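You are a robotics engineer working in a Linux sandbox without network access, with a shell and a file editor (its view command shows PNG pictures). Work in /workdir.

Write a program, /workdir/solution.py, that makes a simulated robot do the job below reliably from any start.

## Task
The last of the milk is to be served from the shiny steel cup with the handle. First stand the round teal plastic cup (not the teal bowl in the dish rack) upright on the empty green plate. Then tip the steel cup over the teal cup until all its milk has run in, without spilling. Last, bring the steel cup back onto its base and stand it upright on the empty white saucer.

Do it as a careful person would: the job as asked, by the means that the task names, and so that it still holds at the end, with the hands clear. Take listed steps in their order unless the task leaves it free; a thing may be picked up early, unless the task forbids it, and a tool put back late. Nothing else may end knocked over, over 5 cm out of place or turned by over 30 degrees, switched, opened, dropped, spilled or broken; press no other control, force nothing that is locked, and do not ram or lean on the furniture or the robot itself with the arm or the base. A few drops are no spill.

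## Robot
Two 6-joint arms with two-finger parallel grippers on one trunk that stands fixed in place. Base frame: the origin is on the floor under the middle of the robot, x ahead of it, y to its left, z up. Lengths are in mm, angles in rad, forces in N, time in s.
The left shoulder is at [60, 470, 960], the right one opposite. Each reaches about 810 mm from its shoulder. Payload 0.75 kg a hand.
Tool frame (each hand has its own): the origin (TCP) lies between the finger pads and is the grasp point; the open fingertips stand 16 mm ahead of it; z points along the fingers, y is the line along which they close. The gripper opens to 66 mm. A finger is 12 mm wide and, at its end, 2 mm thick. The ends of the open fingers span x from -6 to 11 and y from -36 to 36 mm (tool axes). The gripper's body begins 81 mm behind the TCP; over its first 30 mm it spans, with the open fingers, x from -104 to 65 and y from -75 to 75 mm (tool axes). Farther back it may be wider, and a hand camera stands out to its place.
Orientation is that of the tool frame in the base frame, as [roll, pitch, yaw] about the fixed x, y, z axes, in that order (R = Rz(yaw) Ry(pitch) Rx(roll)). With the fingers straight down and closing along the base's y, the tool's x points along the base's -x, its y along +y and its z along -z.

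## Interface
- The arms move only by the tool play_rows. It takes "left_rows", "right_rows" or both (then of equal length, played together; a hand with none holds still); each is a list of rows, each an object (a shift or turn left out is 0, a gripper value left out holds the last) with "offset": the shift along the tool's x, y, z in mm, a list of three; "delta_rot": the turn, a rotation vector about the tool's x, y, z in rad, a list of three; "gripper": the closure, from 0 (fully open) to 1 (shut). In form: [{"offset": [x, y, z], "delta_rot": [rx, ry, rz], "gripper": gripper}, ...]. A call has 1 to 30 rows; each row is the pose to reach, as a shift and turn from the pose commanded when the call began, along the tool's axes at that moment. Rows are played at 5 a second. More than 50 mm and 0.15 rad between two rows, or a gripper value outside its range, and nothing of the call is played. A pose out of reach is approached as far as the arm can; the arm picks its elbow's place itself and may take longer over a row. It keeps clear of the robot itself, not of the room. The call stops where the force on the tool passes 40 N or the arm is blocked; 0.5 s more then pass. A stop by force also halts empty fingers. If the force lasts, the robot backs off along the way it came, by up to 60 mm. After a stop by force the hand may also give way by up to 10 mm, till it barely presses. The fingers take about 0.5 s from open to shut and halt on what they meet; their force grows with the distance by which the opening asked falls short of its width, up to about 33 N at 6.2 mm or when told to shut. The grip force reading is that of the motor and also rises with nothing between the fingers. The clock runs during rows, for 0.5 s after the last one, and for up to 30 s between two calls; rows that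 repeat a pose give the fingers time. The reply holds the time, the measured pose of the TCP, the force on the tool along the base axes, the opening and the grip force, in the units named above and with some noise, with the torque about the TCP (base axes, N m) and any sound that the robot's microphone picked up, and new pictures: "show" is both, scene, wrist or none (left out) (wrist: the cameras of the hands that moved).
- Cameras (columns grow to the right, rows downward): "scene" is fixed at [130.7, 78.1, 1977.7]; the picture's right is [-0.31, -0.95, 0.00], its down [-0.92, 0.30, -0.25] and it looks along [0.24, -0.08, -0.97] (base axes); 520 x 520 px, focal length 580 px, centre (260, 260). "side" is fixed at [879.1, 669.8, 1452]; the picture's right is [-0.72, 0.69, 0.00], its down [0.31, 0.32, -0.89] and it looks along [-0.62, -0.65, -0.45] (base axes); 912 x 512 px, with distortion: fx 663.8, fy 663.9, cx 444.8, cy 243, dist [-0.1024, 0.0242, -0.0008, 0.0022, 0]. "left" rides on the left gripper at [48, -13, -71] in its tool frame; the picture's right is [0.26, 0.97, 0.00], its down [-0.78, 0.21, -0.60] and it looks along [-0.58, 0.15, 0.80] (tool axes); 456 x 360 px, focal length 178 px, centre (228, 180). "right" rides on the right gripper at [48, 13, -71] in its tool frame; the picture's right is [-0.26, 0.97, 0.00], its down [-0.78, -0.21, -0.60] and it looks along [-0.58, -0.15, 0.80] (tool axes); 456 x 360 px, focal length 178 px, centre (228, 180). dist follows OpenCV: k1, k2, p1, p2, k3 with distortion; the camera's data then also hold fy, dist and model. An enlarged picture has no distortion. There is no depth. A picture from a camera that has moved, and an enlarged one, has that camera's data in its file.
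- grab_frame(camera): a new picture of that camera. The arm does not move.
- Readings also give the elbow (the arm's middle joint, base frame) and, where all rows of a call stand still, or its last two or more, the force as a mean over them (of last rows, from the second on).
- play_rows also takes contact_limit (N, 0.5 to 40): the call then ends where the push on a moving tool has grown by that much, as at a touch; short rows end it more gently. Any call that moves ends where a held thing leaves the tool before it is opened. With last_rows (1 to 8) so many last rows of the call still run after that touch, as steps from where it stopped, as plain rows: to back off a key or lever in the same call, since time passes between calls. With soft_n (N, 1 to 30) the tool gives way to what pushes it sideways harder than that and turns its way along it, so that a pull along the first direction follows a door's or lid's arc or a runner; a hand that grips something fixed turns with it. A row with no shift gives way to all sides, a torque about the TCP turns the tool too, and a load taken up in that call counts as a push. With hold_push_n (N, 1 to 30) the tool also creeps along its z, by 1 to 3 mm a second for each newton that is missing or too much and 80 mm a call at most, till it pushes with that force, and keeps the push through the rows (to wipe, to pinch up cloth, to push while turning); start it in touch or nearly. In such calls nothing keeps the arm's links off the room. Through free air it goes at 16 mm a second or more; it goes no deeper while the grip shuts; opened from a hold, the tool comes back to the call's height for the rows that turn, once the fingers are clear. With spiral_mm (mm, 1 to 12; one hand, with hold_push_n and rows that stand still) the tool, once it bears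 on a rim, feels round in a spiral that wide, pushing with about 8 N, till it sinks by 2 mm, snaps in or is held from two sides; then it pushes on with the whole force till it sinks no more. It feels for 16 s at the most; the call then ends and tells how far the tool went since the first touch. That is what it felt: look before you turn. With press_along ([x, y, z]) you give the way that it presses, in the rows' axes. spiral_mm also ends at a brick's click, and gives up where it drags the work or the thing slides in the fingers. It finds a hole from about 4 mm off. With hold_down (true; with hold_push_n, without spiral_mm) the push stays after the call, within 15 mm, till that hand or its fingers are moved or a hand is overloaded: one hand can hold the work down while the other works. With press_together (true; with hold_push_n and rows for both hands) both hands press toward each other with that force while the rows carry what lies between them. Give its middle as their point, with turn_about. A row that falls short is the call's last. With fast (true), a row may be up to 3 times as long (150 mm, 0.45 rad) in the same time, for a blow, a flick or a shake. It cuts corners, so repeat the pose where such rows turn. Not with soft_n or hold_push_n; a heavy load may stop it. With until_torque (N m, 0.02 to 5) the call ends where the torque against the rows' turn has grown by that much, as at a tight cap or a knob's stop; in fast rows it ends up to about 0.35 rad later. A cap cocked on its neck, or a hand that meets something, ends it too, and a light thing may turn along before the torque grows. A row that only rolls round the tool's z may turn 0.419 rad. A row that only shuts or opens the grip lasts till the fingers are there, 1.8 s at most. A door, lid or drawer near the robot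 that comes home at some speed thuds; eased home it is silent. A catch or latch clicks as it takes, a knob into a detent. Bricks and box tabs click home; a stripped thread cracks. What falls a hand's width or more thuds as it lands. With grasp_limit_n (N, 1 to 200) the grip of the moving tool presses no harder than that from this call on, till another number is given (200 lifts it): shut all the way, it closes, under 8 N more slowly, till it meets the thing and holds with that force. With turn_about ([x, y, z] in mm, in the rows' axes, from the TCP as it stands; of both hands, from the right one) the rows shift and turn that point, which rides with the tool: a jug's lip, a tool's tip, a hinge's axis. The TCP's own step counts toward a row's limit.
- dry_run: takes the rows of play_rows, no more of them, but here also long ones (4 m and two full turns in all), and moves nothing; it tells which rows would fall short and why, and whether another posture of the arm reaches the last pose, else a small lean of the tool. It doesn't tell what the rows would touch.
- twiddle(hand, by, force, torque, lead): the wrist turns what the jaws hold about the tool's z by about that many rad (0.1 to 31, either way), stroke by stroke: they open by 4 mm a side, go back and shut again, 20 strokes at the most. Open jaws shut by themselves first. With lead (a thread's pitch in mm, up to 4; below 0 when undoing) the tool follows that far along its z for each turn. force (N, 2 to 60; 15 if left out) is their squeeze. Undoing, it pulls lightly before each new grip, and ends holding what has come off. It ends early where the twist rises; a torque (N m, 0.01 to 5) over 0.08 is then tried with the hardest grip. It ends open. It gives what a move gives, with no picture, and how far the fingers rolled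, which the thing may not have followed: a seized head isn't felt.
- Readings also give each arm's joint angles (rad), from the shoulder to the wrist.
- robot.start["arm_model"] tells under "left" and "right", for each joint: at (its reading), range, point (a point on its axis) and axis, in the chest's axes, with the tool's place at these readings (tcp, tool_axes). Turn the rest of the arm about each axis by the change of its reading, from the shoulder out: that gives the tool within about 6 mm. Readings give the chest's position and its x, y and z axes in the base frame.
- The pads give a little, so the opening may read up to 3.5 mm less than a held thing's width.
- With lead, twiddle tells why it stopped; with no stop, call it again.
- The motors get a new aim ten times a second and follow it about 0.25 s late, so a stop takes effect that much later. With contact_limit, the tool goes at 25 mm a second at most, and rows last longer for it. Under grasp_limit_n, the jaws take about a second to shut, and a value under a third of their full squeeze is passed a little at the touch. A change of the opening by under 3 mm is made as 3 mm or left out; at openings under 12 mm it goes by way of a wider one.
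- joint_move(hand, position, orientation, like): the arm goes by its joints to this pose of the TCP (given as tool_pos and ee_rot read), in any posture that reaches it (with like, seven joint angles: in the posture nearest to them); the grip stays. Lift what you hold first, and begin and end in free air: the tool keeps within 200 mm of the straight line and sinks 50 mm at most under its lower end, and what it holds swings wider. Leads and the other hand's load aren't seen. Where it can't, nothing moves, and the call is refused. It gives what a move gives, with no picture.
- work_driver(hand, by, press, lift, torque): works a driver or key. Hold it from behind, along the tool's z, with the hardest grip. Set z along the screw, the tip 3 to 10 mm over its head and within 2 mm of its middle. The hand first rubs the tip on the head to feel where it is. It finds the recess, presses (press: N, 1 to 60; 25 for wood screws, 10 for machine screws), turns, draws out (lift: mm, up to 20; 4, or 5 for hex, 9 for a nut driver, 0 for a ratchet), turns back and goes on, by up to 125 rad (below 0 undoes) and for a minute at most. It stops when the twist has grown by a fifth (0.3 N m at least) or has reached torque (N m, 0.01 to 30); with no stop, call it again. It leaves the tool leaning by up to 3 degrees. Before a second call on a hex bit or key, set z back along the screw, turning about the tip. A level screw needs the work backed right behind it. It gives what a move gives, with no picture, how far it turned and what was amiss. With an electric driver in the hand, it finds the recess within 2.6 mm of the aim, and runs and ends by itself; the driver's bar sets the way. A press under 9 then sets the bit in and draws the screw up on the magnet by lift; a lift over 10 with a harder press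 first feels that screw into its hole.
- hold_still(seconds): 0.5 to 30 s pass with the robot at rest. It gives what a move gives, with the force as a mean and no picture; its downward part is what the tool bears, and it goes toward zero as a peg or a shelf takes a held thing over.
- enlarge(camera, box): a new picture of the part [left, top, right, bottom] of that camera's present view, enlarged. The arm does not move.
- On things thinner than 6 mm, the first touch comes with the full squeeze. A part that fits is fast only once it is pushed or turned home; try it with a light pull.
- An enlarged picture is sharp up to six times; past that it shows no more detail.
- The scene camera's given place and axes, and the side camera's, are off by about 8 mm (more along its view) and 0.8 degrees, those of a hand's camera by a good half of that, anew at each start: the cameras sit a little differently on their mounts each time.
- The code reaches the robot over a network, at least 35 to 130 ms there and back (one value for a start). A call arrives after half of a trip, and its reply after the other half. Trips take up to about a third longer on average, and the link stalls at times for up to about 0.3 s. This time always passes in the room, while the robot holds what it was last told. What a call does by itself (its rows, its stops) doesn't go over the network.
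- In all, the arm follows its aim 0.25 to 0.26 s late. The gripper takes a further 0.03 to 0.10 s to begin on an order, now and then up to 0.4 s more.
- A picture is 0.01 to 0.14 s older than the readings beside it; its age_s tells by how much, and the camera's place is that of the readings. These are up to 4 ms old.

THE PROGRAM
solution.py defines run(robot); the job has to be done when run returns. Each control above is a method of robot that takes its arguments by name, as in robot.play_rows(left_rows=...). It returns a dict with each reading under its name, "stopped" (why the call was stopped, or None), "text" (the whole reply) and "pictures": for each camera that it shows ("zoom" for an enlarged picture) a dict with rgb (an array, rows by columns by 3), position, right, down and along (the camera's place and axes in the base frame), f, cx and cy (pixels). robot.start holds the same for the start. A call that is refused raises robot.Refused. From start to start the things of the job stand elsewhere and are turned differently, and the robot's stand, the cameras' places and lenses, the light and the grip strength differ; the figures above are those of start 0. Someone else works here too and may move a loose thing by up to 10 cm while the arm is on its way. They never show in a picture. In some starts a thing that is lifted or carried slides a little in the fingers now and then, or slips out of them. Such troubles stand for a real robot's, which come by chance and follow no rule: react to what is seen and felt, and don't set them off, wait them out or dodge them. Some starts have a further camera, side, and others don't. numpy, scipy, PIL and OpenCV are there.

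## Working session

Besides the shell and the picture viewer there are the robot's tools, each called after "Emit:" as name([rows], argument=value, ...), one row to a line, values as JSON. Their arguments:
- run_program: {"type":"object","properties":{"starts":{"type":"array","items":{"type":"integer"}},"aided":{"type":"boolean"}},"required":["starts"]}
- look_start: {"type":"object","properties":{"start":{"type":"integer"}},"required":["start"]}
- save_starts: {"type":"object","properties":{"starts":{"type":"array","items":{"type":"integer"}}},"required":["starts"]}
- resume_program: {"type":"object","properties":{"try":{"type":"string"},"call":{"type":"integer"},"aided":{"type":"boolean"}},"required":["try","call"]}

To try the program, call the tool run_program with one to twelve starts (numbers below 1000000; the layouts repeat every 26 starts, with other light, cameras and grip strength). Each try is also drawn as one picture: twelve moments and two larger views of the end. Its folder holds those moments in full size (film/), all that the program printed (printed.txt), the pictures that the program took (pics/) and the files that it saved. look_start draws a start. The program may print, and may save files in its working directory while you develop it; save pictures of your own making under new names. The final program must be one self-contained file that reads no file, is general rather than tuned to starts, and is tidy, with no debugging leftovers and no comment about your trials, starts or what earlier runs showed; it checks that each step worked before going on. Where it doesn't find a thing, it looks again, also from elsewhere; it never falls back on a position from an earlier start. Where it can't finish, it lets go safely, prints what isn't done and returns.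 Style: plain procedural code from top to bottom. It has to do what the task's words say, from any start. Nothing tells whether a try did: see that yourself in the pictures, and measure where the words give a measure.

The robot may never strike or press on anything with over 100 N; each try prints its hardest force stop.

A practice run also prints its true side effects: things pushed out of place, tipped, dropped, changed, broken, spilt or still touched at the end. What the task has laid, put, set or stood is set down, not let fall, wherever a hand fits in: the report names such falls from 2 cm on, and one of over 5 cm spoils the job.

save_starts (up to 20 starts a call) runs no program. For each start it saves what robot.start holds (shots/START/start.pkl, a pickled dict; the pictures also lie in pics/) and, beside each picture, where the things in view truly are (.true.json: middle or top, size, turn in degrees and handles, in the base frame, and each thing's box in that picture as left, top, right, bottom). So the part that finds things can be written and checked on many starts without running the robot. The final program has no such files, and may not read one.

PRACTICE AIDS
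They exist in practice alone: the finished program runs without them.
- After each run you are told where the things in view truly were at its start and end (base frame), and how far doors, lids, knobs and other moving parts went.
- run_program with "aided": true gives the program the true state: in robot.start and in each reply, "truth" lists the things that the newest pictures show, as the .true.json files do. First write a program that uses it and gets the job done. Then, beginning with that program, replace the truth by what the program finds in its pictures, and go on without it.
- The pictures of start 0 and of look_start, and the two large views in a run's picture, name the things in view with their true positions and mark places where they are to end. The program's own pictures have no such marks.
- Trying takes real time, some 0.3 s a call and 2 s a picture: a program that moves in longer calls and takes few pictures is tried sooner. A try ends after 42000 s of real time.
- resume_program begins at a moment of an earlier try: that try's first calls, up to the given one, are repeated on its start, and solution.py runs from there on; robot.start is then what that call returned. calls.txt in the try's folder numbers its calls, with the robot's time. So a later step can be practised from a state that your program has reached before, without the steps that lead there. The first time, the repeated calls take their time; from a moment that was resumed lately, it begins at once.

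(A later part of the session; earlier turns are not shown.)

```bash
cd /workdir && cat dev/p2.py
```

```text
# ---------------------------------------------------------------- pictures

def project(picture, points):
    d = points - picture["position"]
    depth = np.maximum(d @ picture["along"], 1.0)
    return np.stack([picture["cx"] + picture["f"] * (d @ picture["right"]) / depth,
                     picture["cy"] + picture["f"] * (d @ picture["down"]) / depth], -1)


def pixels_per_mm(picture, point):
    return picture["f"] / max((point - picture["position"]) @ picture["along"], 1.0)


def moved_camera(picture, T):
    axes = {name: T[:3, :3] @ picture[name] for name in ("right", "down", "along")}
    return dict(picture, position=at(T, np.asarray(picture["position"])), **axes)


def lens(camera):
    """The camera's data as it stands now."""
    return state["lens"][camera] if camera == "scene" else moved_camera(state["lens"][camera], tool_pose(camera))


def middle(kind, T):
    return at(T, SHAPES[kind]["outline"][-1][1] / 2 * UP)


def blot(picture, points):
    hull = cv2.convexHull(np.clip(project(picture, points), -9999, 9999).astype(np.int32))
    cv2.fillConvexPoly(picture["mask"], hull, 0)
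    cv2.polylines(picture["mask"], [hull], True, 0, int(picture["f"] / 45) % 30 + 1)


def snap(camera, around, radius=None):
    """A picture, enlarged to that radius round a point if one is given. Its mask is 0 where the robot is in the way."""
    view = lens(camera)
    if radius is None:
        picture = state["robot"].grab_frame(camera=camera)["pictures"][camera]
    else:
        size = np.array(view["rgb"].shape[1::-1])
        ball = np.vstack([circle(np.cos(a), np.sin(a), n=8) for a in (-1.2, -0.6, 0, 0.6, 1.2)])
        uv = project(view, around + radius * ball)
        low, high = np.clip(uv.min(0), 0, size).astype(int), np.clip(uv.max(0), 0, size).astype(int)
        if np.min(high - low) < 20:
            return None
        picture = state["robot"].enlarge(camera=camera, box=low.tolist() + high.tolist())["pictures"]["zoom"]
    picture = dict(picture, position=view["position"], mask=np.ones(picture["rgb"].shape[:2], np.float32))
    for hand in SIDE:
        if hand == camera:
            for s in (-1, 1):
                blot(picture, at(tool_pose(hand), (FINGER + opening_of(hand) / 2 * Y) * [1, s, 1]))
            continue
        for point, r in zip(*balls(hand, tool_pose(hand), opening_of(hand))):
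            if 60 < (point - view["position"]) @ view["along"] < (around - view["position"]) @ view["along"] + 20:
                centre = np.clip(project(picture, point), -9999, 9999).astype(int).tolist()
                size = (r + 18 * (camera == "scene")) * pixels_per_mm(picture, point)
                cv2.circle(picture["mask"], centre, int(size), 0, -1)
    return picture


def sample(image, uv):
    grid = uv.reshape(-1, uv.shape[-2], 2).astype(np.float32)
    values = cv2.remap(image, grid[..., 0], grid[..., 1], cv2.INTER_LINEAR, borderMode=cv2.BORDER_CONSTANT)
    return values.reshape(uv.shape[:-1] + image.shape[2:])


def visible(picture, uv):
    inside = np.all((uv > 3) & (uv < np.array(picture["mask"].shape[::-1]) - 4), axis=-1)
    return inside & (sample(picture["mask"], uv) > 0.5)


def tint(kind, picture, blur):
    if (kind, blur) not in picture:
        mix = np.log(picture["rgb"].astype(np.float32) + 20) @ np.float32(SHAPES[kind]["paint"])
        picture[kind, blur] = cv2.GaussianBlur(mix, (0, 0), blur)
    return picture[kind, blur]


def slopes(kind, picture, scale):
    """The directions in which the picture's tint rises, as vectors of length 1 where an edge is clear."""
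    blur = max(0.7, 2 ** (round(2 * np.log2(0.8 * scale)) / 2))
    if (kind, blur, "slopes") not in picture:
        image = tint(kind, picture, blur)
        g = np.dstack([cv2.Sobel(image, cv2.CV_32F, 1, 0), cv2.Sobel(image, cv2.CV_32F, 0, 1)]) * np.float32(blur / 8)
        g /= np.sqrt((g * g).sum(2, keepdims=True) + np.float32(0.012 ** 2))
        picture[kind, blur, "slopes"] = g * picture["mask"][..., None]
    return picture[kind, blur, "slopes"]


# ---------------------------------------------------------------- fitting a thing's edges to a picture

def pieces(line_3d, line_2d, n, sign):
    s = np.r_[0, np.cumsum(np.linalg.norm(np.diff(line_2d, axis=0), axis=1))]
    points = np.stack([np.interp(np.linspace(0, s[-1], n + 1), s, line_3d[:, i]) for i in range(3)], 1)
    return np.column_stack([points[:-1], points[1:], np.full(n, sign)])


def body_edges(kind, T, picture):
    """A thing's outline and rings as the camera sees them: rows of start, end (in its own axes) and sign."""
    shape, body = SHAPES[kind], skin(kind)
    uv = project(picture, at(T, body))
    order = cv2.convexHull(uv.astype(np.float32), returnPoints=False).ravel()
    order = np.r_[order, order[0]]
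    edges = [pieces(body[order], uv[order], 120, shape["sign"])]
    for radius, height, sign in shape["rings"]:
        steep = unit(at(inv(T), picture["position"]) - height * UP)[2]
        if steep > 0.1:
            ring = circle(radius, height, shape["oval"])[np.r_[0, 71:-1:-1]]
            edges.append(pieces(ring, project(picture, at(T, ring)), min(int(110 * steep), 60), sign))
    return np.vstack(edges)


def handle_edges(T, picture):
    eye, edges = at(inv(T), picture["position"]), []
    radii, heights = np.array(SHAPES["pot"]["outline"]).T
    for a, b in zip(HANDLE[:-1], HANDLE[1:]):
        side = HANDLE_RADIUS * unit(np.cross(b - a, a - eye))
        n = int(np.linalg.norm(np.cross(b - a, unit(a - eye))) / 3) + 1
        for s in (side, -side):
            points = a + s + np.linspace(0.1, 0.9, n + 1)[:, None] * (b - a)
            ray = points[:-1, None] + np.arange(3, 140, 4)[:, None] * unit(eye - a)
            inside = np.hypot(ray[..., 0], ray[..., 1]) < np.interp(ray[..., 2], heights, radii, left=0, right=0)
            edges.append(np.column_stack([points[:-1], points[1:], np.zeros(n)])[~inside.any(1)])
    return np.vstack(edges)


def all_edges(kind, T, picture, handle):
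    edges = body_edges(kind, T, picture)
    return np.vstack([edges, handle_edges(T, picture)]) if kind == "pot" and handle else edges


def laid_out(edges, T, picture):
    """The edges' middles in the room, and their runs and outward normals in the picture."""
    a, b = at(T, edges[:, :3]), at(T, edges[:, 3:6])
    run = project(picture, b) - project(picture, a)
    return (a + b) / 2, run, run[:, ::-1] * [1, -1] / np.maximum(np.linalg.norm(run, axis=1), 1e-6)[:, None]


def agreement(kind, edges, T, picture, shifts=np.zeros((1, 3))):
    """For each shift of the thing and each edge, how well the picture has an edge there: -1 to 1."""
    points, _, normal = laid_out(edges, T, picture)
    g = sample(slopes(kind, picture, pixels_per_mm(picture, T[:3, 3])), project(picture, shifts[:, None] + points))
    inward = -g[..., 0] * normal[:, 0] - g[..., 1] * normal[:, 1]
    across = g[..., 0] * normal[:, 1] - g[..., 1] * normal[:, 0]
    return np.where(edges[:, 6] == 0, inward ** 2 - across ** 2, edges[:, 6] * inward * np.abs(inward))


def quality(kind, T, picture, handle):
    edges = all_edges(kind, T, picture, handle)
    seen = visible(picture, project(picture, laid_out(edges, T, picture)[0]))
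    return agreement(kind, edges, T, picture).sum() / max(seen.sum(), 0.55 * len(edges))


def coloured(kind, T, picture):
    """Whether the picture has the thing's colour just inside its outline."""
    uv = project(picture, at(T, body_edges(kind, T, picture)[:120, :3]))
    uv = uv.mean(0) + SHAPES[kind]["inset"] * (uv - uv.mean(0))
    r, g, b = sample(picture["rgb"], uv)[visible(picture, uv)].T + 10.0
    grey = np.maximum(np.maximum(r, g), b) < 1.4 * np.minimum(np.minimum(r, g), b)
    right = {"cup": (g > 1.35 * r) & (b > 1.35 * r) & (b > 0.85 * g), "plate": (g > 1.15 * r) & (g > 1.15 * b),
             "saucer": grey & (g > 125), "pot": grey}[kind]
    return np.sum(~right) <= 0.45 * len(right)


def likely(kind, T, picture, shifts, count, handle):
    """The few shifts of a pose that fit the picture best, as (score, pose)."""
    score = agreement(kind, all_edges(kind, T, picture, handle)[::2], T, picture, shifts).mean(1)
    found = []
    for _ in range(count):
        i = np.argmax(score)
        found.append((score[i], shift(shifts[i]) @ T))
        score[np.linalg.norm(shifts - shifts[i], axis=1) < 9] = -1
    return found


def edge_offsets(kind, picture, uv, run, normal, sign, reach):
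    """How far along its normal the picture's edge lies from each piece, and how strong it is."""
    s = np.arange(-np.ceil(reach) - 1, np.ceil(reach) + 1.1, 0.5)
    across = uv[:, None] + s[:, None] * normal[:, None]
    profile = sum(sample(tint(kind, picture, 0.7), across + k * run[:, None]) for k in (-0.33, 0, 0.33)) / 3
    usable = visible(picture, across[:, [0, -1]]).all(1)[:, None]
    fall = cv2.blur((profile[:, :-2] - profile[:, 2:]) * usable, (1, 5)) * usable
    g = np.where(sign[:, None] == 0, np.abs(fall), np.maximum(fall * sign[:, None], 0))
    peak = g[:, 1:-1] * ((g[:, 1:-1] >= g[:, :-2]) & (g[:, 1:-1] > g[:, 2:]))
    i, k = np.arange(len(uv)), np.argmax(peak * np.exp(-(s[2:-2] / reach) ** 2), 1)
    left, centre, right = g[i, k], g[i, k + 1], g[i, k + 2]
    return s[k + 2] + 0.25 * np.clip((right - left) / np.maximum(2 * centre - left - right, 1e-6), -1, 1), peak[i, k]


def refine(kind, start, picture, handle, depth, tilt, spin):
    """Draws a pose onto the picture's edges; depth (mm), tilt and spin (rad) say how far it may be off in these."""
    pivot = middle(kind, start)
    scale, ray = pixels_per_mm(picture, pivot), unit(pivot - picture["position"])
    prior = np.zeros((6, 6))
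    prior[:3, :3] = np.eye(3) / 30 ** 2 + np.outer(ray, ray) / depth ** 2
    prior[3:, 3:] = start[:3, :3] @ np.diag(1 / np.array([tilt, tilt, spin]) ** 2) @ start[:3, :3].T
    x, T = np.zeros(6), start
    for reach in np.maximum(scale * np.array([4, 3, 2, 1.5, 1.2, 1.2]), 1.5):
        edges = all_edges(kind, T, picture, handle)
        points, run, normal = laid_out(edges, T, picture)
        uv = project(picture, points)
        offset, strength = edge_offsets(kind, picture, uv, run, normal, edges[:, 6], reach)
        nudges = [X, Y, UP] + [np.cross(axis, points - pivot - x[:3]) for axis in (X, Y, UP)]
        J = np.column_stack([((project(picture, points + 0.001 * d) - uv) * normal).sum(1) / 0.001 for d in nudges])
        dx = np.zeros(6)
        for _ in range(4):
            misfit = (offset - J @ dx) / (0.35 * reach)
            w = strength / (strength + 0.04) / (1 + misfit ** 2) ** 2 / max(scale, 1) ** 2
            dx = np.linalg.solve(J.T @ (w[:, None] * J) + prior, J.T @ (w * offset) - prior @ x)
        x += dx
        T = shift(x[:3]) @ turn_about(pivot, x[3:]) @ start
    return T


def with_handle(T, picture):
    """The pot's pose turned about its axis till the handle fits, or None if no handle stands out."""
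    angles, score = np.radians(np.arange(0, 360, 3.0)), []
    for angle in angles:
        turned = T @ turn(angle * UP)
        edges = handle_edges(turned, picture)
        score.append(agreement("pot", edges, turned, picture).sum() / np.sqrt(len(edges) + 20) if len(edges) else 0)
    best = np.argmax(score)
    rival = np.max(np.array(score)[np.cos(angles - angles[best]) < np.cos(0.5)])
    return T @ turn(angles[best] * UP) if score[best] > max(1.3, 1.2 * rival) else None


def shifts_round(point, picture, reach):
    """A grid of shifts, as fine across the view and along it as the picture can tell apart."""
    view = point - picture["position"]
    grid = np.arange(-reach, reach + 0.1, max(1.6, reach / 25, 1.1 / pixels_per_mm(picture, point)))
    deep = min(reach + 2, 30)
    n = min(round(deep / (0.025 * np.linalg.norm(view))), 5)
    depths = np.arange(-n, n + 1) * deep / max(n, 1)
    return np.stack(np.meshgrid(grid, grid, depths), -1).reshape(-1, 3) @ frame(point, view, picture["down"])[:3, :3].T


def best_near(kind, guess, picture, reach, handle, tilt, spin):
    """Tries shaken starts within reach of a guess, then close round the best so far. Straying counts against a pose."""
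    ray, spread = unit(middle(kind, guess) - picture["position"]), np.array([tilt, tilt, spin])
    best, chosen = -np.inf, guess
    for k, shake in enumerate(SHAKES):
        centre, span, count = (guess, reach, 3) if k < 3 else (chosen, min(reach, 5), 1)
        pivot = middle(kind, centre)
        centre = turn_about(pivot, centre[:3, :3] @ (shake * spread / 2)) @ centre
        for _, T in likely(kind, centre, picture, shifts_round(pivot, picture, span), count, handle):
            for _ in range(2):
                T = refine(kind, T, picture, handle, min(reach, 15), 0.7 * tilt, min(0.6 * spin, 0.2))
                stray = np.r_[rotation(inv(guess) @ T) / spread, (middle(kind, T) - middle(kind, guess)) @ ray / reach]
                score = quality(kind, T, picture, handle) - 0.015 * stray @ stray
                if score > best:
                    best, chosen = score, T
        if k == 2 and best < 0.15:
            break
    return chosen


def fit(kind, guess, picture, reach, turned, tilt):
    """The best pose within reach of a guess and its quality. turned: the guess's turn about its axis can be trusted."""
    T = best_near(kind, guess, picture, reach, turned, tilt, 2.0 if kind == "cup" and not turned else tilt / 2)
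    if kind == "pot" and not turned and quality(kind, T, picture, False) > 0.25:
        handled = with_handle(T, picture)
        if handled is None:
            return 0.0, T
        T = best_near(kind, handled, picture, 5, True, 0.03, 0.12)
    return quality(kind, T, picture, True) * (1 if coloured(kind, T, picture) else 0.7), T


def portrait(camera, kind, T, margin, behind):
    """An enlarged picture of a thing. behind: None, or the kind and pose of another thing that hides part of it."""
    picture = snap(camera, middle(kind, T), SHAPES[kind]["size"] + margin)
    if picture is not None and behind is not None:
        blot(picture, at(behind[1], skin(behind[0], 24)))
    return picture


def sight(camera, kind, guess, reach, turned=False, tilt=0.06, behind=None, strict=1.0):
    """The pose of a thing near a guess as this camera sees it, or None. After a miss, a hand's camera asks less."""
    if camera != "scene":
        strict = min(strict, max(1 - 0.06 * state["missed"].count(kind), 0.8))
    picture = portrait(camera, kind, guess, reach, behind)
    score, T = (0, None) if picture is None else fit(kind, guess, picture, reach, turned, tilt)
    return T if score > SHAPES[kind]["sure"] * strict else None


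def still_there(camera, kind, T, behind):
    picture = portrait(camera, kind, T, 6, behind)
    return picture is not None and fit(kind, T, picture, 4, True, 0.02)[0] > 0.5 * SHAPES[kind]["sure"]


def search(camera, kind, low, high):
    """Looks for an upright thing anywhere between two corners on the counter; its pose or None."""
    picture = snap(camera, np.r_[(low + high) / 2, COUNTER])
    tile, heights = (160, [0]) if camera == "scene" else (70, [-22, 0, 22])
    found = []
    for x in np.arange(low[0] + tile / 2, high[0] + tile / 2, tile):
        for y in np.arange(low[1] + tile / 2, high[1] + tile / 2, tile):
            T = upright([x, y, COUNTER])
            scale = pixels_per_mm(picture, T[:3, 3])
            if scale < 2 and visible(picture, project(picture, at(T, circle(0.6 * tile, 30, n=8)))).any():
                grid = np.arange(-tile / 2, tile / 2, max(2.0, 1.1 / scale))
                shifts = np.stack(np.meshgrid(grid, grid, heights), -1).reshape(-1, 3)
                found += likely(kind, T, picture, shifts, 3, False)
    tried = []
    for score, T in sorted(found, key=lambda f: -f[0])[:25]:
        if len(tried) < 4 and score > 0.12 and coloured(kind, T, picture) and all(apart(T, t) > 30 for t in tried):
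            tried.append(T)
            T = sight(camera, kind, T, 20, tilt=0.03 if camera == "scene" else 0.06)
            if T is not None:
                return T
    return None


def search_round(hand, kind, spot, reach):
    return search(hand, kind, np.maximum(spot - reach, WORK_AREA[0]), np.minimum(spot + reach, WORK_AREA[1]))


def calibrate(hand):
    """Finds where the hand's camera truly sits, from its fingertips, seen against two different backgrounds."""
    box = [95, 75, 361, 285]
    travel(hand, shift([380, SIDE[hand] * 350, 1110]) @ pointing(-0.4 * SIDE[hand], 1.45))
    first = state["robot"].enlarge(camera=hand, box=box)["pictures"]["zoom"]
    park(hand)
    view = moved_camera(state["robot"].enlarge(camera=hand, box=box)["pictures"]["zoom"], inv(tool_pose(hand)))
    bright = cv2.GaussianBlur(np.maximum(first["rgb"], view["rgb"]).max(2).astype(np.float32), (0, 0), 0.7)
    rows, columns = np.indices(bright.shape)
    A, b, half = np.zeros((3, 3)), np.zeros(3), opening_of(hand) / 2
    for s in (-1, 1):
        tip, beyond = project(view, np.array([[11, s * (half + 1), 16], [12, s * (half + 0.5), 16]]))
        near = np.hypot(columns - tip[0], rows - tip[1]) < 0.3 * view["f"]
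        dark, light = np.percentile(bright[near], [4, 70])
        blob = ((bright < dark + 0.35 * (light - dark)) & near).astype(np.uint8)
        blob = cv2.morphologyEx(blob, cv2.MORPH_OPEN, np.ones((3, 3)))
        count, labels, stats, _ = cv2.connectedComponentsWithStats(blob)
        if count < 2:
            return
        finger = np.argwhere(labels == 1 + np.argmax(stats[1:, 4]))[:, ::-1]
        out = finger @ unit(beyond - tip)
        u, v = (finger[out > out.max() - 1].mean(0) - [view["cx"], view["cy"]]) / view["f"]
        ray = unit(view["along"] + u * view["right"] + v * view["down"])
        across = np.eye(3) - np.outer(ray, ray)
        A, b = A + across, b + across @ [7.7, s * (half + 0.45), 16.2]
    position = np.linalg.solve(A, b)
    if np.linalg.norm(position - view["position"]) < 30:
        state["lens"][hand]["position"] = position


# ---------------------------------------------------------------- knowing where things are

def note(kind, T):
    """Remembers a thing as standing upright where it was seen, on the counter or in a dish."""
    dishes = [dish for dish in ("plate", "saucer") if kind in ("cup", "pot") and dish in world]
    height = COUNTER + WELL * any(apart(T, world[dish]) < 60 for dish in dishes)
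    world[kind] = upright([T[0, 3], T[1, 3], height], yaw(T))


def looking(hand, heading, pitch, point, distance):
    """The tool pose from which its camera sees a point at that distance, between the fingers."""
    ray = distance * unit(np.array([-0.21, 0.13 * SIDE[hand], 0.97]))
    return shift(point) @ pointing(heading, pitch) @ shift(-ray - state["lens"][hand]["position"])


def overlook(hands, point, distance):
    """Brings the camera of one of these hands steeply over a point, and tells which."""
    options = []
    for hand in hands:
        for pitch in np.arange(0.5, 1.25, 0.1):
            tool = looking(hand, bearing(point - SHOULDER[hand]), pitch, point, distance)
            far = np.linalg.norm(point - SHOULDER[hand]) / 500
            options.append((cost(hand, [tool], opening=66.0) - 2 * pitch + far, (hand, tool)))
    choice = cheapest(options)[1]
    if choice is None:
        raise Trouble("no hand's camera can be brought over the place")
    travel(*choice)
    return choice[0]


def align_scene(kind, T):
    """Shifts the scene camera till it sees a thing about where a hand's camera does, and returns that shift."""
    state["aligned"] = True
    hand = overlook(SIDE, middle(kind, T), 260)
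    seen = sight(hand, kind, upright(np.r_[T[:2, 3], COUNTER], yaw(T)), 45)
    park(hand)
    if seen is None or apart(seen, T) > 45 or not still_there("scene", kind, T, None):
        return np.eye(4)
    correction = shift((seen[:3, 3] - T[:3, 3]) * [0.75, 0.75, 0])
    state["lens"]["scene"] = moved_camera(lens("scene"), correction)
    return correction


def find(kind):
    """Looks for a thing where it last was, then all over the scene picture, then with the hands' cameras."""
    doubted = state["missed"].count(kind) % 3 == 2 and kind not in state["stood"]
    strict = 1.0 if kind == "pot" and not state["poured"] else 0.9
    T = sight("scene", kind, world[kind], 25, tilt=0.03, strict=strict) if kind in world and not doubted else None
    if T is None and not doubted:
        T = search("scene", kind, *WORK_AREA)
    if T is not None:
        ray = middle(kind, T) - lens("scene")["position"]
        T = shift(ray * (COUNTER + WELL / 2 - T[2, 3]) / ray[2]) @ T
        if not state["aligned"]:
            T = align_scene(kind, T) @ T
    spots = [world[kind][:2, 3]] if kind in world else []
    for spot in spots + [(600, 100), (600, -200), (380, 220), (380, -220), (700, 150), (700, -300)]:
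        if T is None:
            hand = overlook(SIDE, np.r_[spot, COUNTER + 30], 310)
            T = search_round(hand, kind, np.array(spot), 210)
            park(hand)
    if T is None:
        state["missed"].append(kind)
        raise Trouble(f"the {NAMES[kind]} is not to be seen standing on the counter")
    note(kind, T)


def stands_on(kind, dish):
    """Whether a thing is in its dish. Two cameras may differ a little, so one that saw both at once counts too."""
    leeway = LEEWAY[kind] + 12 * (kind in state["stood"])
    return kind in world and dish in world and apart(world[kind], world[dish]) < leeway


def milk_in_cup():
    """Whether the teal cup is white inside, as far as the scene camera sees into it."""
    picture = portrait("scene", "cup", world["cup"], 10, None)
    uv = project(picture, at(world["cup"], np.vstack([circle(r, 20) for r in (6, 12, 18)])))
    red, green, _ = sample(picture["rgb"], uv)[visible(picture, uv)].T
    return np.sum(red > 0.75 * green) >= len(red) / 3
```

```bash
cd /workdir && head -c 29000 dev/p3.py
```

```text
# ---------------------------------------------------------------- grasps and plans

def rim_grip(kind, around, side, flip, slant, depth, radius, lead, price):
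    """One finger inside the wall and one outside; the slant leans the hand along the wall for a longer reach."""
    (low_r, low_z), (top_r, top_z) = SHAPES[kind]["outline"][-2:]
    out, along, slant = compass(around), side * compass(around + np.pi / 2), np.radians(slant)
    down = unit((low_r - top_r) * out + (low_z - top_z) * UP)
    tip = top_z * UP + radius * out + depth * down + lead * along
    grasp = frame(tip, np.cos(slant) * down + np.sin(slant) * along, flip * np.cross(down, along))
    return {"kind": kind, "grasp": grasp @ shift([-2.5, 0, -16]), "way": (depth + 22) * down,
            "opening": 30.0 if kind == "cup" else 26.0, "side": 0, "roll": 0, "cost": price}


def handle_grip(side, swing=-0.1, pitch=POURING_PITCH):
    """One finger through the handle to bear its top bar, the other on it. Side 1 has the pot to the hand's right."""
    fingers = np.cos(pitch) * compass(side * (swing - np.pi / 2)) - np.sin(pitch) * UP
    grasp = frame(np.array([52.2, 0, 74.9]), fingers, np.cross(fingers, HANDLE[1] - HANDLE[0]))
    return {"kind": "pot", "grasp": grasp @ shift(7 * UP), "way": 48 * fingers, "opening": 24.0,
            "side": side, "roll": side * (pitch == POURING_PITCH), "cost": 4 * (swing + 0.1) ** 2}


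def rim_grips(kind):
    grips = [rim_grip(kind, around, side, flip, *shape) for around in np.radians(np.arange(0, 360, 15))
             for shape in RIM_GRIPS[kind] for side in ((1, -1) if shape[0] else (1,)) for flip in (1, -1)]
    return [grip for grip in grips if grip["grasp"][2, 0] < 0.3]


def pouring_grips():
    return [handle_grip(side, swing) for side in (1, -1) for swing in SWINGS[:-1]]


def turning_grips():
    steep = [handle_grip(side, swing, pitch) for side in (1, -1) for swing in SWINGS for pitch in TURNING_PITCHES]
    return rim_grips("pot") + steep


def approach(grip, thing):
    """The tool's poses on its way in: for a close look, at the ready and in the grasp."""
    ready = thing @ shift(-grip["way"]) @ grip["grasp"]
    back = 55 if grip["kind"] == "cup" else 32
    return [raised(ready @ shift(-back * UP), 10), ready, thing @ grip["grasp"]]


def own(grip):
    return ("pot", "handle") if grip["kind"] == "pot" else ("cup",)


def taking_cost(hand, grip, thing):
    tools = approach(grip, thing)
    if inverse(hand, tools[-1])[3] * grip["roll"] < -0.8:
        return np.inf
    price = grip["cost"] + cost(hand, tools, own(grip) if grip["side"] else (grip["kind"],), grip["opening"])
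    if price < np.inf:
        view = moved_camera(state["lens"][hand], tools[1])
        rim = project(view, at(thing, circle(*SHAPES[grip["kind"]]["outline"][-1], n=24)))
        price += 3 * np.mean(np.any((rim < 0) | (rim > view["rgb"].shape[1::-1]), axis=1)) ** 2
        price += 4 * max(1 - min(slack(inverse(hand, tool))[2] for tool in tools[1:]) / 0.4, 0) ** 2
        price += 2 * max(1 - min(room(*balls(hand, tool), own(grip)) for tool in tools) / 30, 0) ** 2
        price += sum(other == hand and steps(tool, tools[-1], 30, 0.2) == 1 for other, tool in state["failed"])
    return price


def ways_to_take(grips):
    """(cost, hand, grip) for those of the grips that an arm can take now, the cheapest first."""
    options = [(taking_cost(hand, grip, world[grip["kind"]]), hand, grip) for hand in SIDE for grip in grips]
    return sorted((o for o in options if o[0] < np.inf), key=lambda o: o[0])


def holding_cost(hand, grip, things):
    """The cost of holding the thing up in these poses. To pour, the forearm has to stay rolled to one side."""
    tools, spare = [T @ grip["grasp"] for T in things], -overload(hand, grip, things)
    joints = np.array([inverse(hand, tool) for tool in tools])
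    if spare < 0 or np.min(joints[:, 3] * grip["roll"]) < 0:
        return np.inf
    stretch = max((1.0 if grip["kind"] == "cup" else 1.35) - joints[:, 2].min(), 0) / 0.4
    return cost(hand, tools, own(grip), grip["opening"]) + max(1 - spare / 25, 0) ** 2 + stretch ** 2


def in_clear_area(place):
    """The counter is known to be clear only among the places where the job's things have been seen."""
    hull = cv2.convexHull(np.float32(state["area"]))
    return place[0] > 330 and cv2.pointPolygonTest(hull, place[:2].tolist(), True) > -40


def sliding_cost(hand, grip, start, goal):
    way = between(start, goal, 25, 0.3)
    if min(body_room("pot", T) for T in way) < min(8, body_room("pot", start) - 1):
        return np.inf
    tools = [T @ grip["grasp"] for T in [start] + way] + [approach(grip, goal)[1]]
    return cost(hand, tools, own(grip), grip["opening"])


def lifting_place(hand, grip, pot, margin=6):
    """The cost and the pose to which a far pot is first drawn along the counter, so that the shoulder can lift it."""
    for far in range(0, 200, 15):
        options = []
        for way in SLIDES:
            place = pot[:3, 3] + far * compass(way)
            goal = upright(place, yaw(pot) + bearing(place - SHOULDER[hand]) - bearing(pot[:3, 3] - SHOULDER[hand]))
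            spare = -overload(hand, grip, [goal])
            if spare > margin and (far == 0 or in_clear_area(place)):
                options.append((far / 70 + sliding_cost(hand, grip, pot, goal) - min(spare, 20) / 200, goal))
        if cheapest(options)[1] is not None:
            return cheapest(options)
    return np.inf, None


def best_stand(hand, grip, dish):
    """The cost and the pose of the thing when it is stood in a dish, turned as suits the arm."""
    thing, place, options = world[grip["kind"]], world[dish][:3, 3] + WELL * UP, []
    straight = yaw(thing) - bearing(thing[:3, 3] - SHOULDER[hand]) + bearing(place - SHOULDER[hand])
    for swing in np.radians(np.arange(-180, 180, 12) if grip["side"] else np.arange(-84, 85, 12)):
        T = upright(place, straight + swing)
        options.append((holding_cost(hand, grip, [T, raised(T, 45)]) + (0.02 if grip["side"] else 0.2) * swing ** 2, T))
    return cheapest(options)


def tipped(grasp, cup, heading, tilt, gap):
    """The pot's pose with its lip just past the cup's middle, that gap over its rim, and the gripper off the plate."""
    T = turn(-np.radians(tilt) * Y)
    T = turn((heading - bearing((T @ grasp)[:3, 2])) * UP) @ T
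    place = cup + LIP_AHEAD * np.cross(UP, T[:3, 1]) - at(T, LIP)
    place[2] = cup[2] + max(SHAPES["cup"]["outline"][-1][1] + gap - at(T, skin("pot", 24))[:, 2].min(),
                            27 - np.min(at(T @ grasp, GRIPPER[:, :3])[:, 2] - GRIPPER[:, 3]))
    return shift(place) @ T


def pour_poses(grip, cup, heading):
    return [tipped(grip["grasp"], cup, heading, tilt, gap) for tilt, gap, _ in POUR[:3] + POUR[4:]]


def best_pour(hand, grip):
    """The cost of pouring, and the heading of the hand for it."""
    cup = world["cup"][:3, 3]
    headings = bearing(cup - SHOULDER[hand]) + grip["side"] * np.radians(np.arange(16, 95, 8))
    return cheapest((holding_cost(hand, grip, pour_poses(grip, cup, heading)), heading) for heading in headings)


def serving_cost(hand, grip):
    """The cost of what is left to do once the pot is held by its handle. The other hand can take over after pouring."""
    stand = best_stand(hand, grip, "saucer")[0]
    return stand if state["poured"] else best_pour(hand, grip)[0] + min(stand, 6)


def serving_costs():
    return {(hand, side): serving_cost(hand, handle_grip(side)) for hand in SIDE for side in (1, -1)}


def free_places(kind):
    """Poses near where the thing stood in which it would touch nothing, each with a cost for how much they differ."""
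    thing = world[kind]
    here = np.r_[thing[:2, 3], COUNTER]
    others = [here + far * compass(way) for way in SLIDES for far in (45, 90, 135, 200)]
    for place in [here] + [place for place in others if in_clear_area(place)]:
        for swing in np.radians(np.arange(-168, 170, 12)):
            goal = upright(place, yaw(thing) + swing)
            if body_room(kind, goal) > min(14, body_room(kind, thing) - 1):
                yield 0.15 * swing ** 2 + apart(goal, thing) / 250, goal


def with_outlook(places):
    """Adds to each of the pot's places the cost of going on from there."""
    later = serving_costs()
    for change, goal in places:
        prices = []
        for (hand, side), rest in later.items():
            grip = handle_grip(side)
            taking = taking_cost(hand, grip, goal) + max(overload(hand, grip, [goal]) + 10, 0) / 30
            reach = (goal[:3, 3] - SHOULDER[hand])[:2]
            half_way = 8 - 3 * np.cos(yaw(goal) - bearing(reach) - 2.25 * side) + max(np.hypot(*reach) - 640, 0) / 30
            prices.append(min(rest, 30) + min(taking, half_way))
        yield change + min(prices), goal


def turning_plan():
    """The cheapest way to turn the pot on the counter till its handle is at hand: cost, and hand, grip and goal."""
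    takes = ways_to_take(turning_grips())[:80]
    goals = list(with_outlook(place for place in free_places("pot") if place[0] > 0))
    plans = [(first + rest, hand, grip, goal) for first, hand, grip in takes for rest, goal in goals]
    best = (np.inf, None)
    for bound, hand, grip, goal in sorted(plans, key=lambda plan: plan[0]):
        if bound >= best[0]:
            break
        if slack(inverse(hand, goal @ grip["grasp"])).min() > 0:
            best = cheapest([best, (bound + sliding_cost(hand, grip, world["pot"], goal), (hand, grip, goal))])
    return best


# ---------------------------------------------------------------- taking, carrying and putting down

def closer_look(hand, kind, thing, reach, turned):
    """The thing as the hand's own camera sees it, provided that it stands about as was thought."""
    tilt, strict = (0.06, 1.0) if reach > 20 else (0.045, 0.88)
    seen = sight(hand, kind, thing, reach, turned, tilt, strict=strict)
    if seen is None and not turned:
        seen = sight(hand, kind, thing, reach, True, tilt)
    if seen is None or tilt_of(seen) > 11:
        state["missed"].append(kind)
        raise Trouble(f"the {NAMES[kind]} is not where it was")
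    if apart(seen, thing) > 50 or kind == "pot" and np.cos(yaw(seen) - yaw(thing)) < np.cos(0.35):
        note(kind, seen)
        state["fresh"] = kind
        raise Trouble(f"the {NAMES[kind]} does not stand as it did")
    return seen


def home_in(hand, kind, seen, tool, reach, tolerances):
    """Looks from a tool pose, given in the thing's axes, and again from the corrected one, till two looks agree."""
    for within in tolerances:
        settle(hand, seen @ tool, max(tolerances[0], 3.5))
        before, seen = seen, closer_look(hand, kind, seen, reach, True)
        if np.linalg.norm(middle(kind, seen) - middle(kind, before)) < within:
            return seen
    raise Trouble(f"the looks at the {NAMES[kind]} do not agree")


def seat_handle(hand):
    """Shuts the fingers on the handle, and anew further in or out if their opening shows that it lies badly."""
    open_to(hand, 0, grasp_limit_n=200)
    for _ in range(3):
        short = min((opening_of(hand) - SEATED) / SPREAD, 14)
        if abs(short) < 5 or opening_of(hand) < EMPTY:
            return
        open_to(hand, 17)
        line(hand, tool_pose(hand) @ shift(short * UP), 3)
        open_to(hand, 0)
    if opening_of(hand) > SEATED + 2.5:
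        raise Trouble("the finger does not get well through the handle")


def take(hand, grip):
    """Goes in by three looks, each nearer than the last, and closes the fingers."""
    kind, origin = grip["kind"], world[grip["kind"]]
    state["stood"].discard(kind)
    state["failed"].append((hand, origin @ grip["grasp"]))
    overlook([hand], middle(kind, origin), 250)
    seen = closer_look(hand, kind, origin, 45, False)
    seen = upright(seen[:3, 3], yaw(seen))
    skew = turn((yaw(origin) - yaw(seen)) * UP if kind == "cup" else 0 * UP)
    look, ready, _ = approach(grip, skew)
    for _ in range(3):
        if room(*balls(hand, seen @ look, 66.0), own(grip)) < 30:
            look = raised(look, 10)
    travel(hand, seen @ look)
    seen = home_in(hand, kind, seen, look, 32, (11, 11, 14))
    open_to(hand, grip["opening"])
    state["retreat"] = (hand, -0.3 * seen[:3, :3] @ skew[:3, :3] @ grip["way"])
    line(hand, seen @ ready, 10)
    if kind == "cup" and ready[2, 2] > -0.8:
        # So near and so low, the camera sees too little of the wide rim to do more than tell that it is still there.
        settle(hand, seen @ ready)
        closer_look(hand, kind, seen, 12, True)
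    else:
        seen = home_in(hand, kind, seen, ready, 12, (2.5, 2.5, 3.5, 5))
    thing = seen @ skew
    tool = thing @ grip["grasp"]
    state["retreat"] = (hand, -thing[:3, :3] @ grip["way"])
    line(hand, shift(0.3 * state["retreat"][1]) @ tool, 7)
    line(hand, tool, 4)
    settle(hand, tool, 3.5)
    if grip["side"]:
        seat_handle(hand)
    else:
        open_to(hand, 0, grasp_limit_n=14 if kind == "cup" else 200)
    tool = tool_pose(hand)
    thing = turn_about(tool[:3, 3], -lean(thing)) @ thing
    state["held"] = dict(grip, hand=hand, grasp=inv(thing) @ tool, level=thing[2, 3] - origin[2, 3])
    state["held"].update(width=opening_of(hand), aloft=False, sag=0)
    state["retreat"] = None
    check_hold()


def holding():
    return opening_of(state["held"]["hand"]) > EMPTY


def check_hold():
    """A handle that has slid may let the pot sag. It is gripped anew if the milk has not yet begun to run."""
    held = state["held"]
    if not holding():
        raise Trouble(f"the {NAMES[held['kind']]} is not in the fingers")
    if held["side"] and not held["sag"] and abs(opening_of(held["hand"]) - held["width"]) > 1.6:
        held["sag"] = SAG
        if not state["poured"] and tilt_of(held_pose()) < 72:
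            raise Trouble("the steel cup has slid in the fingers")


def headroom(thing):
    """How far the held thing and its arm would stay from all else, with the thing in this pose."""
    held = state["held"]
    thing = raised(thing, -held["level"] - held["sag"])
    return min(body_room(held["kind"], thing), clearance(held["hand"], thing @ held["grasp"], own(held)))


def slide(goal):
    """Moves the held pot along the counter; by the rim just clear of it where the arm can, since dragging tips it."""
    held, start = state["held"], held_pose()
    first, last = (raised(T, 0 if held["side"] else 10) for T in (start, raised(goal, held["level"])))
    way = between(start, first, 4, 1) + between(first, last, 4, 0.04)
    trace(held["hand"], [T @ held["grasp"] for T in way])
    note("pot", held_pose())
    check_hold()


def foot(T):
    """The height of the held thing's lowest point in this pose."""
    return at(T, skin(state["held"]["kind"], 24))[:, 2].min()


def slung(T, tilt):
    """A pot on its handle rolled to this forward tilt: the hand keeps its place and heading, the foot its height."""
    held = state["held"]
    if not held["side"]:
        return T
    tool, rolled = T @ held["grasp"], T @ turn((np.arctan2(T[2, 0], T[2, 2]) - tilt) * Y)
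    rolled = turn((bearing(tool[:3, 2]) - bearing((rolled @ held["grasp"])[:3, 2])) * UP) @ rolled
    return shift(np.r_[tool[:2, 3] - (rolled @ held["grasp"])[:2, 3], foot(T) - foot(rolled)]) @ rolled


def lift(goal, pace=1):
    """Raises what is held a little at a time, as the arm takes up its weight, and feels that the grip still holds."""
    held = state["held"]
    held["aloft"] = True
    for _ in range(steps(held_pose(), goal, 5 * RISE, 0.1) + 6):
        way = between(held_pose(), goal, pace * RISE, pace * 0.02)
        if len(way) < 4:
            return
        trace(held["hand"], [T @ held["grasp"] for T in way[:5]])
        check_hold()


def crossings(start, goal, tilt):
    """The ways from over one upright pose to over another with this tilt, each with its cost. The lower the better."""
    held = state["held"]
    hand, level = held["hand"], held["level"] + held["sag"]
    for height in LIFT + np.array([0, 15, 35, 60, 90]):
        first, last = (raised(T, max(COUNTER + level + height - T[2, 3], 0)) for T in (start, goal))
        first = upright(first[:3, 3], yaw(first))
        pace = np.clip(RISE * apart(first, last) / max(last[2, 3] - first[2, 3], 1), RISE, 14)
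        for early in (0.5, 0.8, 0.2):
            midway = upright((first[:3, 3] + last[:3, 3]) / 2, yaw(first)) @ turn(early * rotation(inv(first) @ last))
            way = [first] + between(first, midway, pace, 0.07) + between(midway, last, pace, 0.07)
            way = [slung(T, tilt) for T in way]
            joints = np.array([inverse(hand, T @ held["grasp"]) for T in way])
            if slack(joints).min() > -0.08 and np.abs(np.diff(joints, axis=0)).max() < 0.6:
                tight = max(22 - min(headroom(T) for T in way[::2]), 0)
                strain = max(overload(hand, held, way[1:]), 0) / 3
                yield height / 100 + tight + strain + abs(early - 0.5), way


def carry(goal):
    """Takes what is held to a pose. The pot's weight twists its handle in the grip, so it travels as it would hang."""
    held, start = state["held"], held_pose()
    low = raised(start, max(COUNTER + held["level"] + LIFT / 2 - foot(start), 0))
    options = []
    for tilt in HANGS if held["roll"] and not held["sag"] else [0]:
        price, way = cheapest(crossings(slung(start, 0), slung(goal, 0), tilt), 20)
        if tilt:
            price += max(min(10, headroom(low) - 2) - min(headroom(slung(low, k * tilt)) for k in (0.3, 0.6, 1)), 0)
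        options.append((price - 4 * tilt, (tilt, way)))
    choice = cheapest(options)[1]
    if choice is None:
        raise Trouble(f"there is no clear way for the {NAMES[held['kind']]}")
    tilt, way = choice
    if tilt:
        lift(low)
        lift(slung(low, tilt), 2)
    lift(way[0])
    way = way[1:] + between(way[-1], slung(goal, tilt), 8, 0.05) + between(slung(goal, tilt), goal, 8, 0.05)
    for k in range(0, len(way), 16):
        trace(held["hand"], [T @ held["grasp"] for T in way[k:k + 16]])
        check_hold()
    settle(held["hand"], goal @ held["grasp"], 4)


def straight(hand, goal):
    """The joint angles that take the tool straight to a pose."""
    return [inverse(hand, tool) for tool in between(tool_pose(hand), goal, 6, 0.1)]


def back_off():
    """Draws the hand back the way it came, lifts it by the shoulder, and opens it."""
    (hand, way), state["retreat"] = state["retreat"], None
    out = straight(hand, shift(1.15 * way) @ tool_pose(hand))
    follow(hand, out + [out[-1] - [0, lift, 0, 0, 0, 0] for lift in (0.02, 0.045, 0.07, 0.09)])
    open_to(hand, 66)


def let_go():
    """A finger deep in the handle would jam if opened wide, so it is drawn part way out first, and felt to be free."""
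    held = state["held"]
    hand, way = held["hand"], -held_pose()[:3, :3] @ held["way"]
    state["retreat"], state["held"] = (hand, way), None
    if held["side"]:
        start, deep = tool_pose(hand), np.clip((SEATED - opening_of(hand)) / SPREAD + 9, 6, 26)
        for opening, distances in ((17, (4, deep)), (26, (deep + 12, deep + 42))):
            open_to(hand, opening)
            for distance in distances:
                follow(hand, straight(hand, raised(start @ shift(-distance * UP), 2)))
        state["retreat"] = (hand, 0.1 * way)
        open_to(hand, 0)
        if opening_of(hand) > EMPTY:
            state["retreat"], state["held"] = None, dict(held, aloft=True, sag=SAG)
            raise Trouble("the steel cup still hangs on the finger")
    else:
        open_to(hand, held["opening"] + 2)
    back_off()


def lower(spot):
    """Lowers what is held in small steps till the arm no longer sinks, and takes the push off again.

    Friction also stalls the arm, so the higher it is, the more steps have to stall. A rim tilts before it stalls one.
    """
    held = state["held"]
    hand = held["hand"]
    sink, depth = (1.4, 32) if held["side"] else (2.3, 2 if held["kind"] == "cup" else 18)
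    line(hand, raised(spot, max(held_pose()[2, 3] - spot[2, 3] - 11, -2)) @ held["grasp"], 4)
    stalled = 0.0
    for _ in range(40):
        before = held_pose()[2, 3]
        if stalled > np.clip(2 + (before - spot[2, 3]) / 5, 2.4, 6) or before < spot[2, 3] - depth:
            break
        try:
            line(hand, shift(-3 * UP) @ tool_pose(hand), 3)
        except Stopped:
            return
        stalled = max(stalled + 1 - max(before - held_pose()[2, 3], 0) / sink, 0)
    play(hand, [{"offset": (2.5 * stalled * tool_pose(hand)[2, :3]).tolist()}])


def put_down(spot):
    """Makes the thing stand before letting go. A pot that hangs askew lands early, and rights itself when loosened."""
    held = state["held"]
    lower(spot)
    if held["side"] and held["sag"] and held_pose()[2, 3] > spot[2, 3] + 9:
        open_to(held["hand"], 17)
        line(held["hand"], spot @ held["grasp"], 3)
        open_to(held["hand"], 0)
        lower(spot)
    note(held["kind"], held_pose())
    let_go()


def put_back():
    """Stands what is held on the counter, near where it was taken from, so that the job can go on from there."""
    held = state["held"]
    hand, kind, thing = held["hand"], held["kind"], held_pose()
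    if not held["aloft"]:
        put_down(upright(thing[:3, 3], yaw(thing)))
        return
    places = free_places(kind)
    options = [(price + holding_cost(hand, held, [goal, raised(goal, LIFT)]), goal)
               for price, goal in (with_outlook(places) if kind == "pot" else places)]
    best = (np.inf, world[kind])
    for price, goal in sorted(options, key=lambda o: o[0]):
        if price < best[0]:
            way = [raised(T, LIFT) @ held["grasp"] for T in between(raised(thing, -held["level"]), goal, 100, 0.6)]
            best = min(best, (price + cost(hand, way, own(held), held["opening"]), goal), key=lambda o: o[0])
    spot = raised(best[1], held["level"])
    carry(raised(spot, LIFT + held["sag"]))
    put_down(spot)


# ---------------------------------------------------------------- one hand's camera guides the other hand

def post_watch(things, point, away=np.zeros(3)):
    """Brings the free hand's camera to where it will see the held thing in these poses; if it can, not along away."""
    held = state["held"]
    eye, options = OTHER[held["hand"]], []
    points, radii = map(np.concatenate, zip(*(balls(held["hand"], T @ held["grasp"]) for T in things)))
    for heading in bearing(point - SHOULDER[eye]) + np.radians(np.arange(-75, 76, 15)):
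        for pitch, distance in ((0.7, 280), (0.9, 280), (1.1, 280), (0.7, 340), (0.9, 340), (0.6, 420), (0.8, 420)):
            tool = looking(eye, heading, pitch, point, distance)
            mine, my_radii = balls(eye, tool, 66.0)
            if np.min(np.linalg.norm(mine[:, None] - points, axis=2) - my_radii[:, None] - radii) < 50:
                continue
            ray = unit(at(tool, state["lens"][eye]["position"]) - point)
            aside = np.linalg.norm(np.cross(points - point, ray), axis=1) - radii
            hidden = np.sum(np.maximum(1 - aside[(points - point) @ ray > 30] / 70, 0) ** 2) / len(things)
            price = hidden + distance / 200 + abs(pitch - 0.85) + max(compass(heading) @ away, 0)
            options.append((price + cost(eye, [tool], opening=66.0), tool))
    tool = cheapest(options)[1]
    if tool is None:
        raise Trouble("the free hand finds no place to watch from")
    travel(eye, tool)
    state["watch"] = None


def guide(base, place):
    """Sees how the held thing lies to its base, which the holding arm takes to be at place.

    Corrects the grasp for how the thing has turned in the fingers, and returns the corrected place.
    """
    held, thing, known = state["held"], held_pose(), state["watch"]
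    eye, kind = OTHER[held["hand"]], held["kind"]
    guess = raised(thing, -held["level"]) if known is None else standing(known) @ shift(-place) @ thing
    reach, strict = (65, 1.0) if known is None else (20, 0.75)
    for _ in range(2):
        seen = sight(eye, kind, guess, reach, kind == "pot", 0.12, strict=strict)
        if seen is not None:
            break
        state["missed"].append(kind)
    else:
        held["sag"] = SAG
        raise Trouble(f"the {NAMES[kind]} is not seen in the hand")
    if known is None:
        known = state["watch"] = sight(eye, base, world[base], 55, behind=(kind, seen), strict=0.85)
    elif not still_there(eye, base, known, (kind, seen)):
        known = None
    if known is None:
        moved = search_round(eye, base, world[base][:2, 3], 140)
        if moved is not None:
            note(base, moved)
        raise Trouble(f"the {NAMES[base]} is not where it was")
    relative, tool = inv(standing(known)) @ seen, tool_pose(held["hand"])
    if kind == "cup":
        relative = relative @ turn((yaw(thing) - yaw(relative)) * UP)
    thing = turn_about(tool[:3, 3], rotation(relative @ inv(thing))) @ thing
    held["grasp"] = inv(thing) @ tool
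    place = thing[:3, 3] - relative[:3, 3]
    # A picture tells least about the distance along its view, so that is weighed against the height the arm reads.
    ray = unit(middle(kind, seen) - lens(eye)["position"])
    miss = place[2] - world[base][2, 3] - held["level"]
    if abs(miss) > 32:
        raise Trouble(f"the {NAMES[kind]} is not seen where the hand holds it")
    return place - ray * miss * ray[2] / (ray[2] ** 2 + 0.8)


def stand_on(dish):
    """Stands what is held in the middle of a dish, and checks that it stays there."""
    held = state["held"]
    hand, kind = held["hand"], held["kind"]
    park(OTHER[hand])
    spot = best_stand(hand, held, dish)[1]
    if spot is None:
        raise Trouble(f"the {hand} arm does not reach the {NAMES[dish]}")
    place = world[dish][:3, 3] + held["level"] * UP
    carry(upright(place + (52 + held["sag"] / 2) * UP, yaw(spot)))
    post_watch([spot, raised(spot, 40 + held["sag"] / 2)], spot[:3, 3] + 40 * UP)
    within = 8 if kind == "cup" else 3.5
    for _ in range(5):
        place = guide(dish, place)
        spot = upright(place + WELL * UP, yaw(spot))
        if steps(held_pose(), raised(spot, 15), within + 2, 0.06) == 1 and apart(held_pose(), spot) < within:
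            break
        across = raised(spot, max(held_pose()[2, 3] - spot[2, 3] - 12, 15))
        way = between(held_pose(), across, 6, 0.04) + between(across, raised(spot, 15), 6, 1)
        trace(hand, [T @ held["grasp"] for T in way])
        settle(hand, raised(spot, 15) @ held["grasp"])
    put_down(spot)
    guess = standing(state["watch"]) @ upright(WELL * UP, yaw(spot))
    seen = sight(OTHER[hand], kind, guess, 25, kind == "pot", strict=0.85)
    if seen is None or seen[:3, 2] @ guess[:3, 2] < np.cos(0.2) or apart(seen, guess) > 0.7 * LEEWAY[kind]:
        raise Trouble(f"the {NAMES[kind]} is not seen upright in the middle of the {NAMES[dish]}")
    state["stood"].add(kind)


# ---------------------------------------------------------------- the job

def tip(cup, heading, start, end, rows):
    """Goes evenly from one (tilt, gap) over the cup to another."""
    held = state["held"]
    stages = np.linspace(start, end, rows + 1)[1:]
    trace(held["hand"], [tipped(held["grasp"], cup, heading, *stage) @ held["grasp"] for stage in stages])
    check_hold()


def pour():
    """Tips the pot low over the cup, briskly enough for a steady stream, till well past where it is empty."""
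    held = state["held"]
    hand, heading = held["hand"], best_pour(held["hand"], held)[1]
    if heading is None:
        raise Trouble(f"the {hand} arm does not reach the teal cup")
    poses = pour_poses(held, world["cup"][:3, 3], heading)
    cup = world["cup"][:3, 3] + held["level"] * UP
    carry(raised(poses[0], held["level"]))
    post_watch(poses, world["cup"][:3, 3] + 80 * UP, np.cross(UP, poses[2][:3, 1]))
    cup = guide("cup", cup)
    try:
        for start, end in zip(POUR, POUR[1:]):
            poses = pour_poses(held, world["cup"][:3, 3], heading)
            if start[0] < 70 and min(clearance(hand, T @ held["grasp"], own(held)) for T in poses) < 0:
                raise Trouble("the steel cup has turned in the fingers")
            tip(cup, heading, start[:2], end[:2], end[2])
            cup = guide("cup", cup)
            if not 70 < end[0] < 115:
                settle(hand, tipped(held["grasp"], cup, heading, *end[:2]) @ held["grasp"], 3)
        state["reading"] = state["robot"].hold_still(seconds=4)
        state["poured"] = tilt_of(held_pose()) > 112
    finally:
        if holding():
            tilt = tilt_of(held_pose())
            tip(cup, heading, (tilt, 12), (tilt, 30), 4)
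            tip(cup, heading, (tilt, 30), (POUR[0][0], 50), int(tilt / 7) + 1)
    if not state["poured"]:
        raise Trouble("the steel cup was not tipped far enough")


def cup_to_plate():
    takes = ways_to_take(rim_grips("cup"))[:40]
    choice = cheapest((price + best_stand(hand
```

```bash
cd /workdir && tail -c 4500 dev/p3.py
```

```text
tilt / 7) + 1)
    if not state["poured"]:
        raise Trouble("the steel cup was not tipped far enough")


def cup_to_plate():
    takes = ways_to_take(rim_grips("cup"))[:40]
    choice = cheapest((price + best_stand(hand, grip, "plate")[0], (hand, grip)) for price, hand, grip in takes)[1]
    if choice is None:
        raise Trouble("neither arm reaches both the teal cup and the green plate")
    take(*choice)
    stand_on("plate")


def serve():
    """Takes the pot by its handle, pours if that is still to do and stands it on the saucer; or first turns it."""
    options = [(taking + lifting_place(hand, grip, world["pot"])[0] + serving_cost(hand, grip), (hand, grip))
               for taking, hand, grip in ways_to_take(pouring_grips())]
    price, choice = cheapest(options)
    if price > min(serving_costs().values()) + 1.5:
        turning_price, turning = turning_plan()
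        if turning_price + 1.5 + state["turns"] < price:
            hand, grip, goal = turning
            take(hand, grip)
            state["turns"] += 1
            slide(goal)
            put_back()
            return
    if choice is None:
        raise Trouble("neither arm can take the steel cup and do the rest with it")
    take(*choice)
    held = state["held"]
    pot = raised(held_pose(), -held["level"])
    places = [lifting_place(held["hand"], held, pot, margin) for margin in (6, -8)]
    nearer = cheapest((price + 2 * k, place) for k, (price, place) in enumerate(places))[1]
    if nearer is None:
        raise Trouble("the steel cup stands too far away to be lifted")
    if apart(nearer, pot) > 5:
        slide(nearer)
    if not state["poured"]:
        pour()
    stand_on("saucer")


def clear_hands():
    """Puts back what is still held and takes both hands away from the things."""
    if state["held"]:
        hand = state["held"]["hand"]
        open_to(hand, 0)
        if holding():
            park(OTHER[hand])
            put_back()
        else:
            let_go()
    if state["retreat"]:
        back_off()
    for hand in SIDE:
        park(hand)


def undone():
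    checks = [(stands_on("cup", "plate"), "the teal cup does not stand on the green plate"),
              (state["poured"], "the milk is not poured"),
              (stands_on("pot", "saucer"), "the steel cup does not stand on the saucer")]
    return [words for done, words in checks if not done]


def give_up(robot):
    """Lets go as safely as can be: where it is held, if the thing can't be put back."""
    for attempt in range(4):
        try:
            if attempt > 1 and state["held"]:
                thing = held_pose()
                put_down(upright(np.r_[thing[:2, 3], COUNTER + state["held"]["level"]], yaw(thing)))
            clear_hands()
            return
        except (Trouble, robot.Refused) as trouble:
            print("The hands are not yet clear, because", trouble)


def run(robot):
    world.clear()
    state.update(robot=robot, reading=robot.start, held=None, retreat=None, watch=None, poured=False, turns=0)
    state.update(area=[], missed=[], failed=[], stood=set(), fresh=None, aligned=False, strength=STRENGTH)
    state["drift"] = {hand: np.zeros(6) for hand in SIDE}
    state["lens"] = {hand: moved_camera(robot.start["pictures"][hand], inv(tool_pose(hand))) for hand in SIDE}
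    state["lens"]["scene"] = robot.start["pictures"]["scene"]
    uncalibrated = list(SIDE)
    for _ in range(20):
        try:
            while uncalibrated:
                calibrate(uncalibrated.pop())
            clear_hands()
            for kind in ("plate", "saucer", "cup", "pot"):
                if kind != state["fresh"]:
                    find(kind)
            state.update(fresh=None, area=state["area"] + [T[:2, 3] for T in world.values()])
            if not stands_on("cup", "plate"):
                cup_to_plate()
            elif undone():
                serve()
            elif milk_in_cup():
                print("Done: the milk is in the teal cup on the green plate, and the steel cup stands on the saucer.")
                return
            else:
                print("Not done: the steel cup has been emptied, but no milk is to be seen in the teal cup.")
                return
        except (Trouble, robot.Refused) as trouble:
            print("Trying again, because", trouble)
        if len(state["missed"]) > 11:
            break
    give_up(robot)
    print("Not done:", "; ".join(undone()) or "the last look at the result is missing")
```

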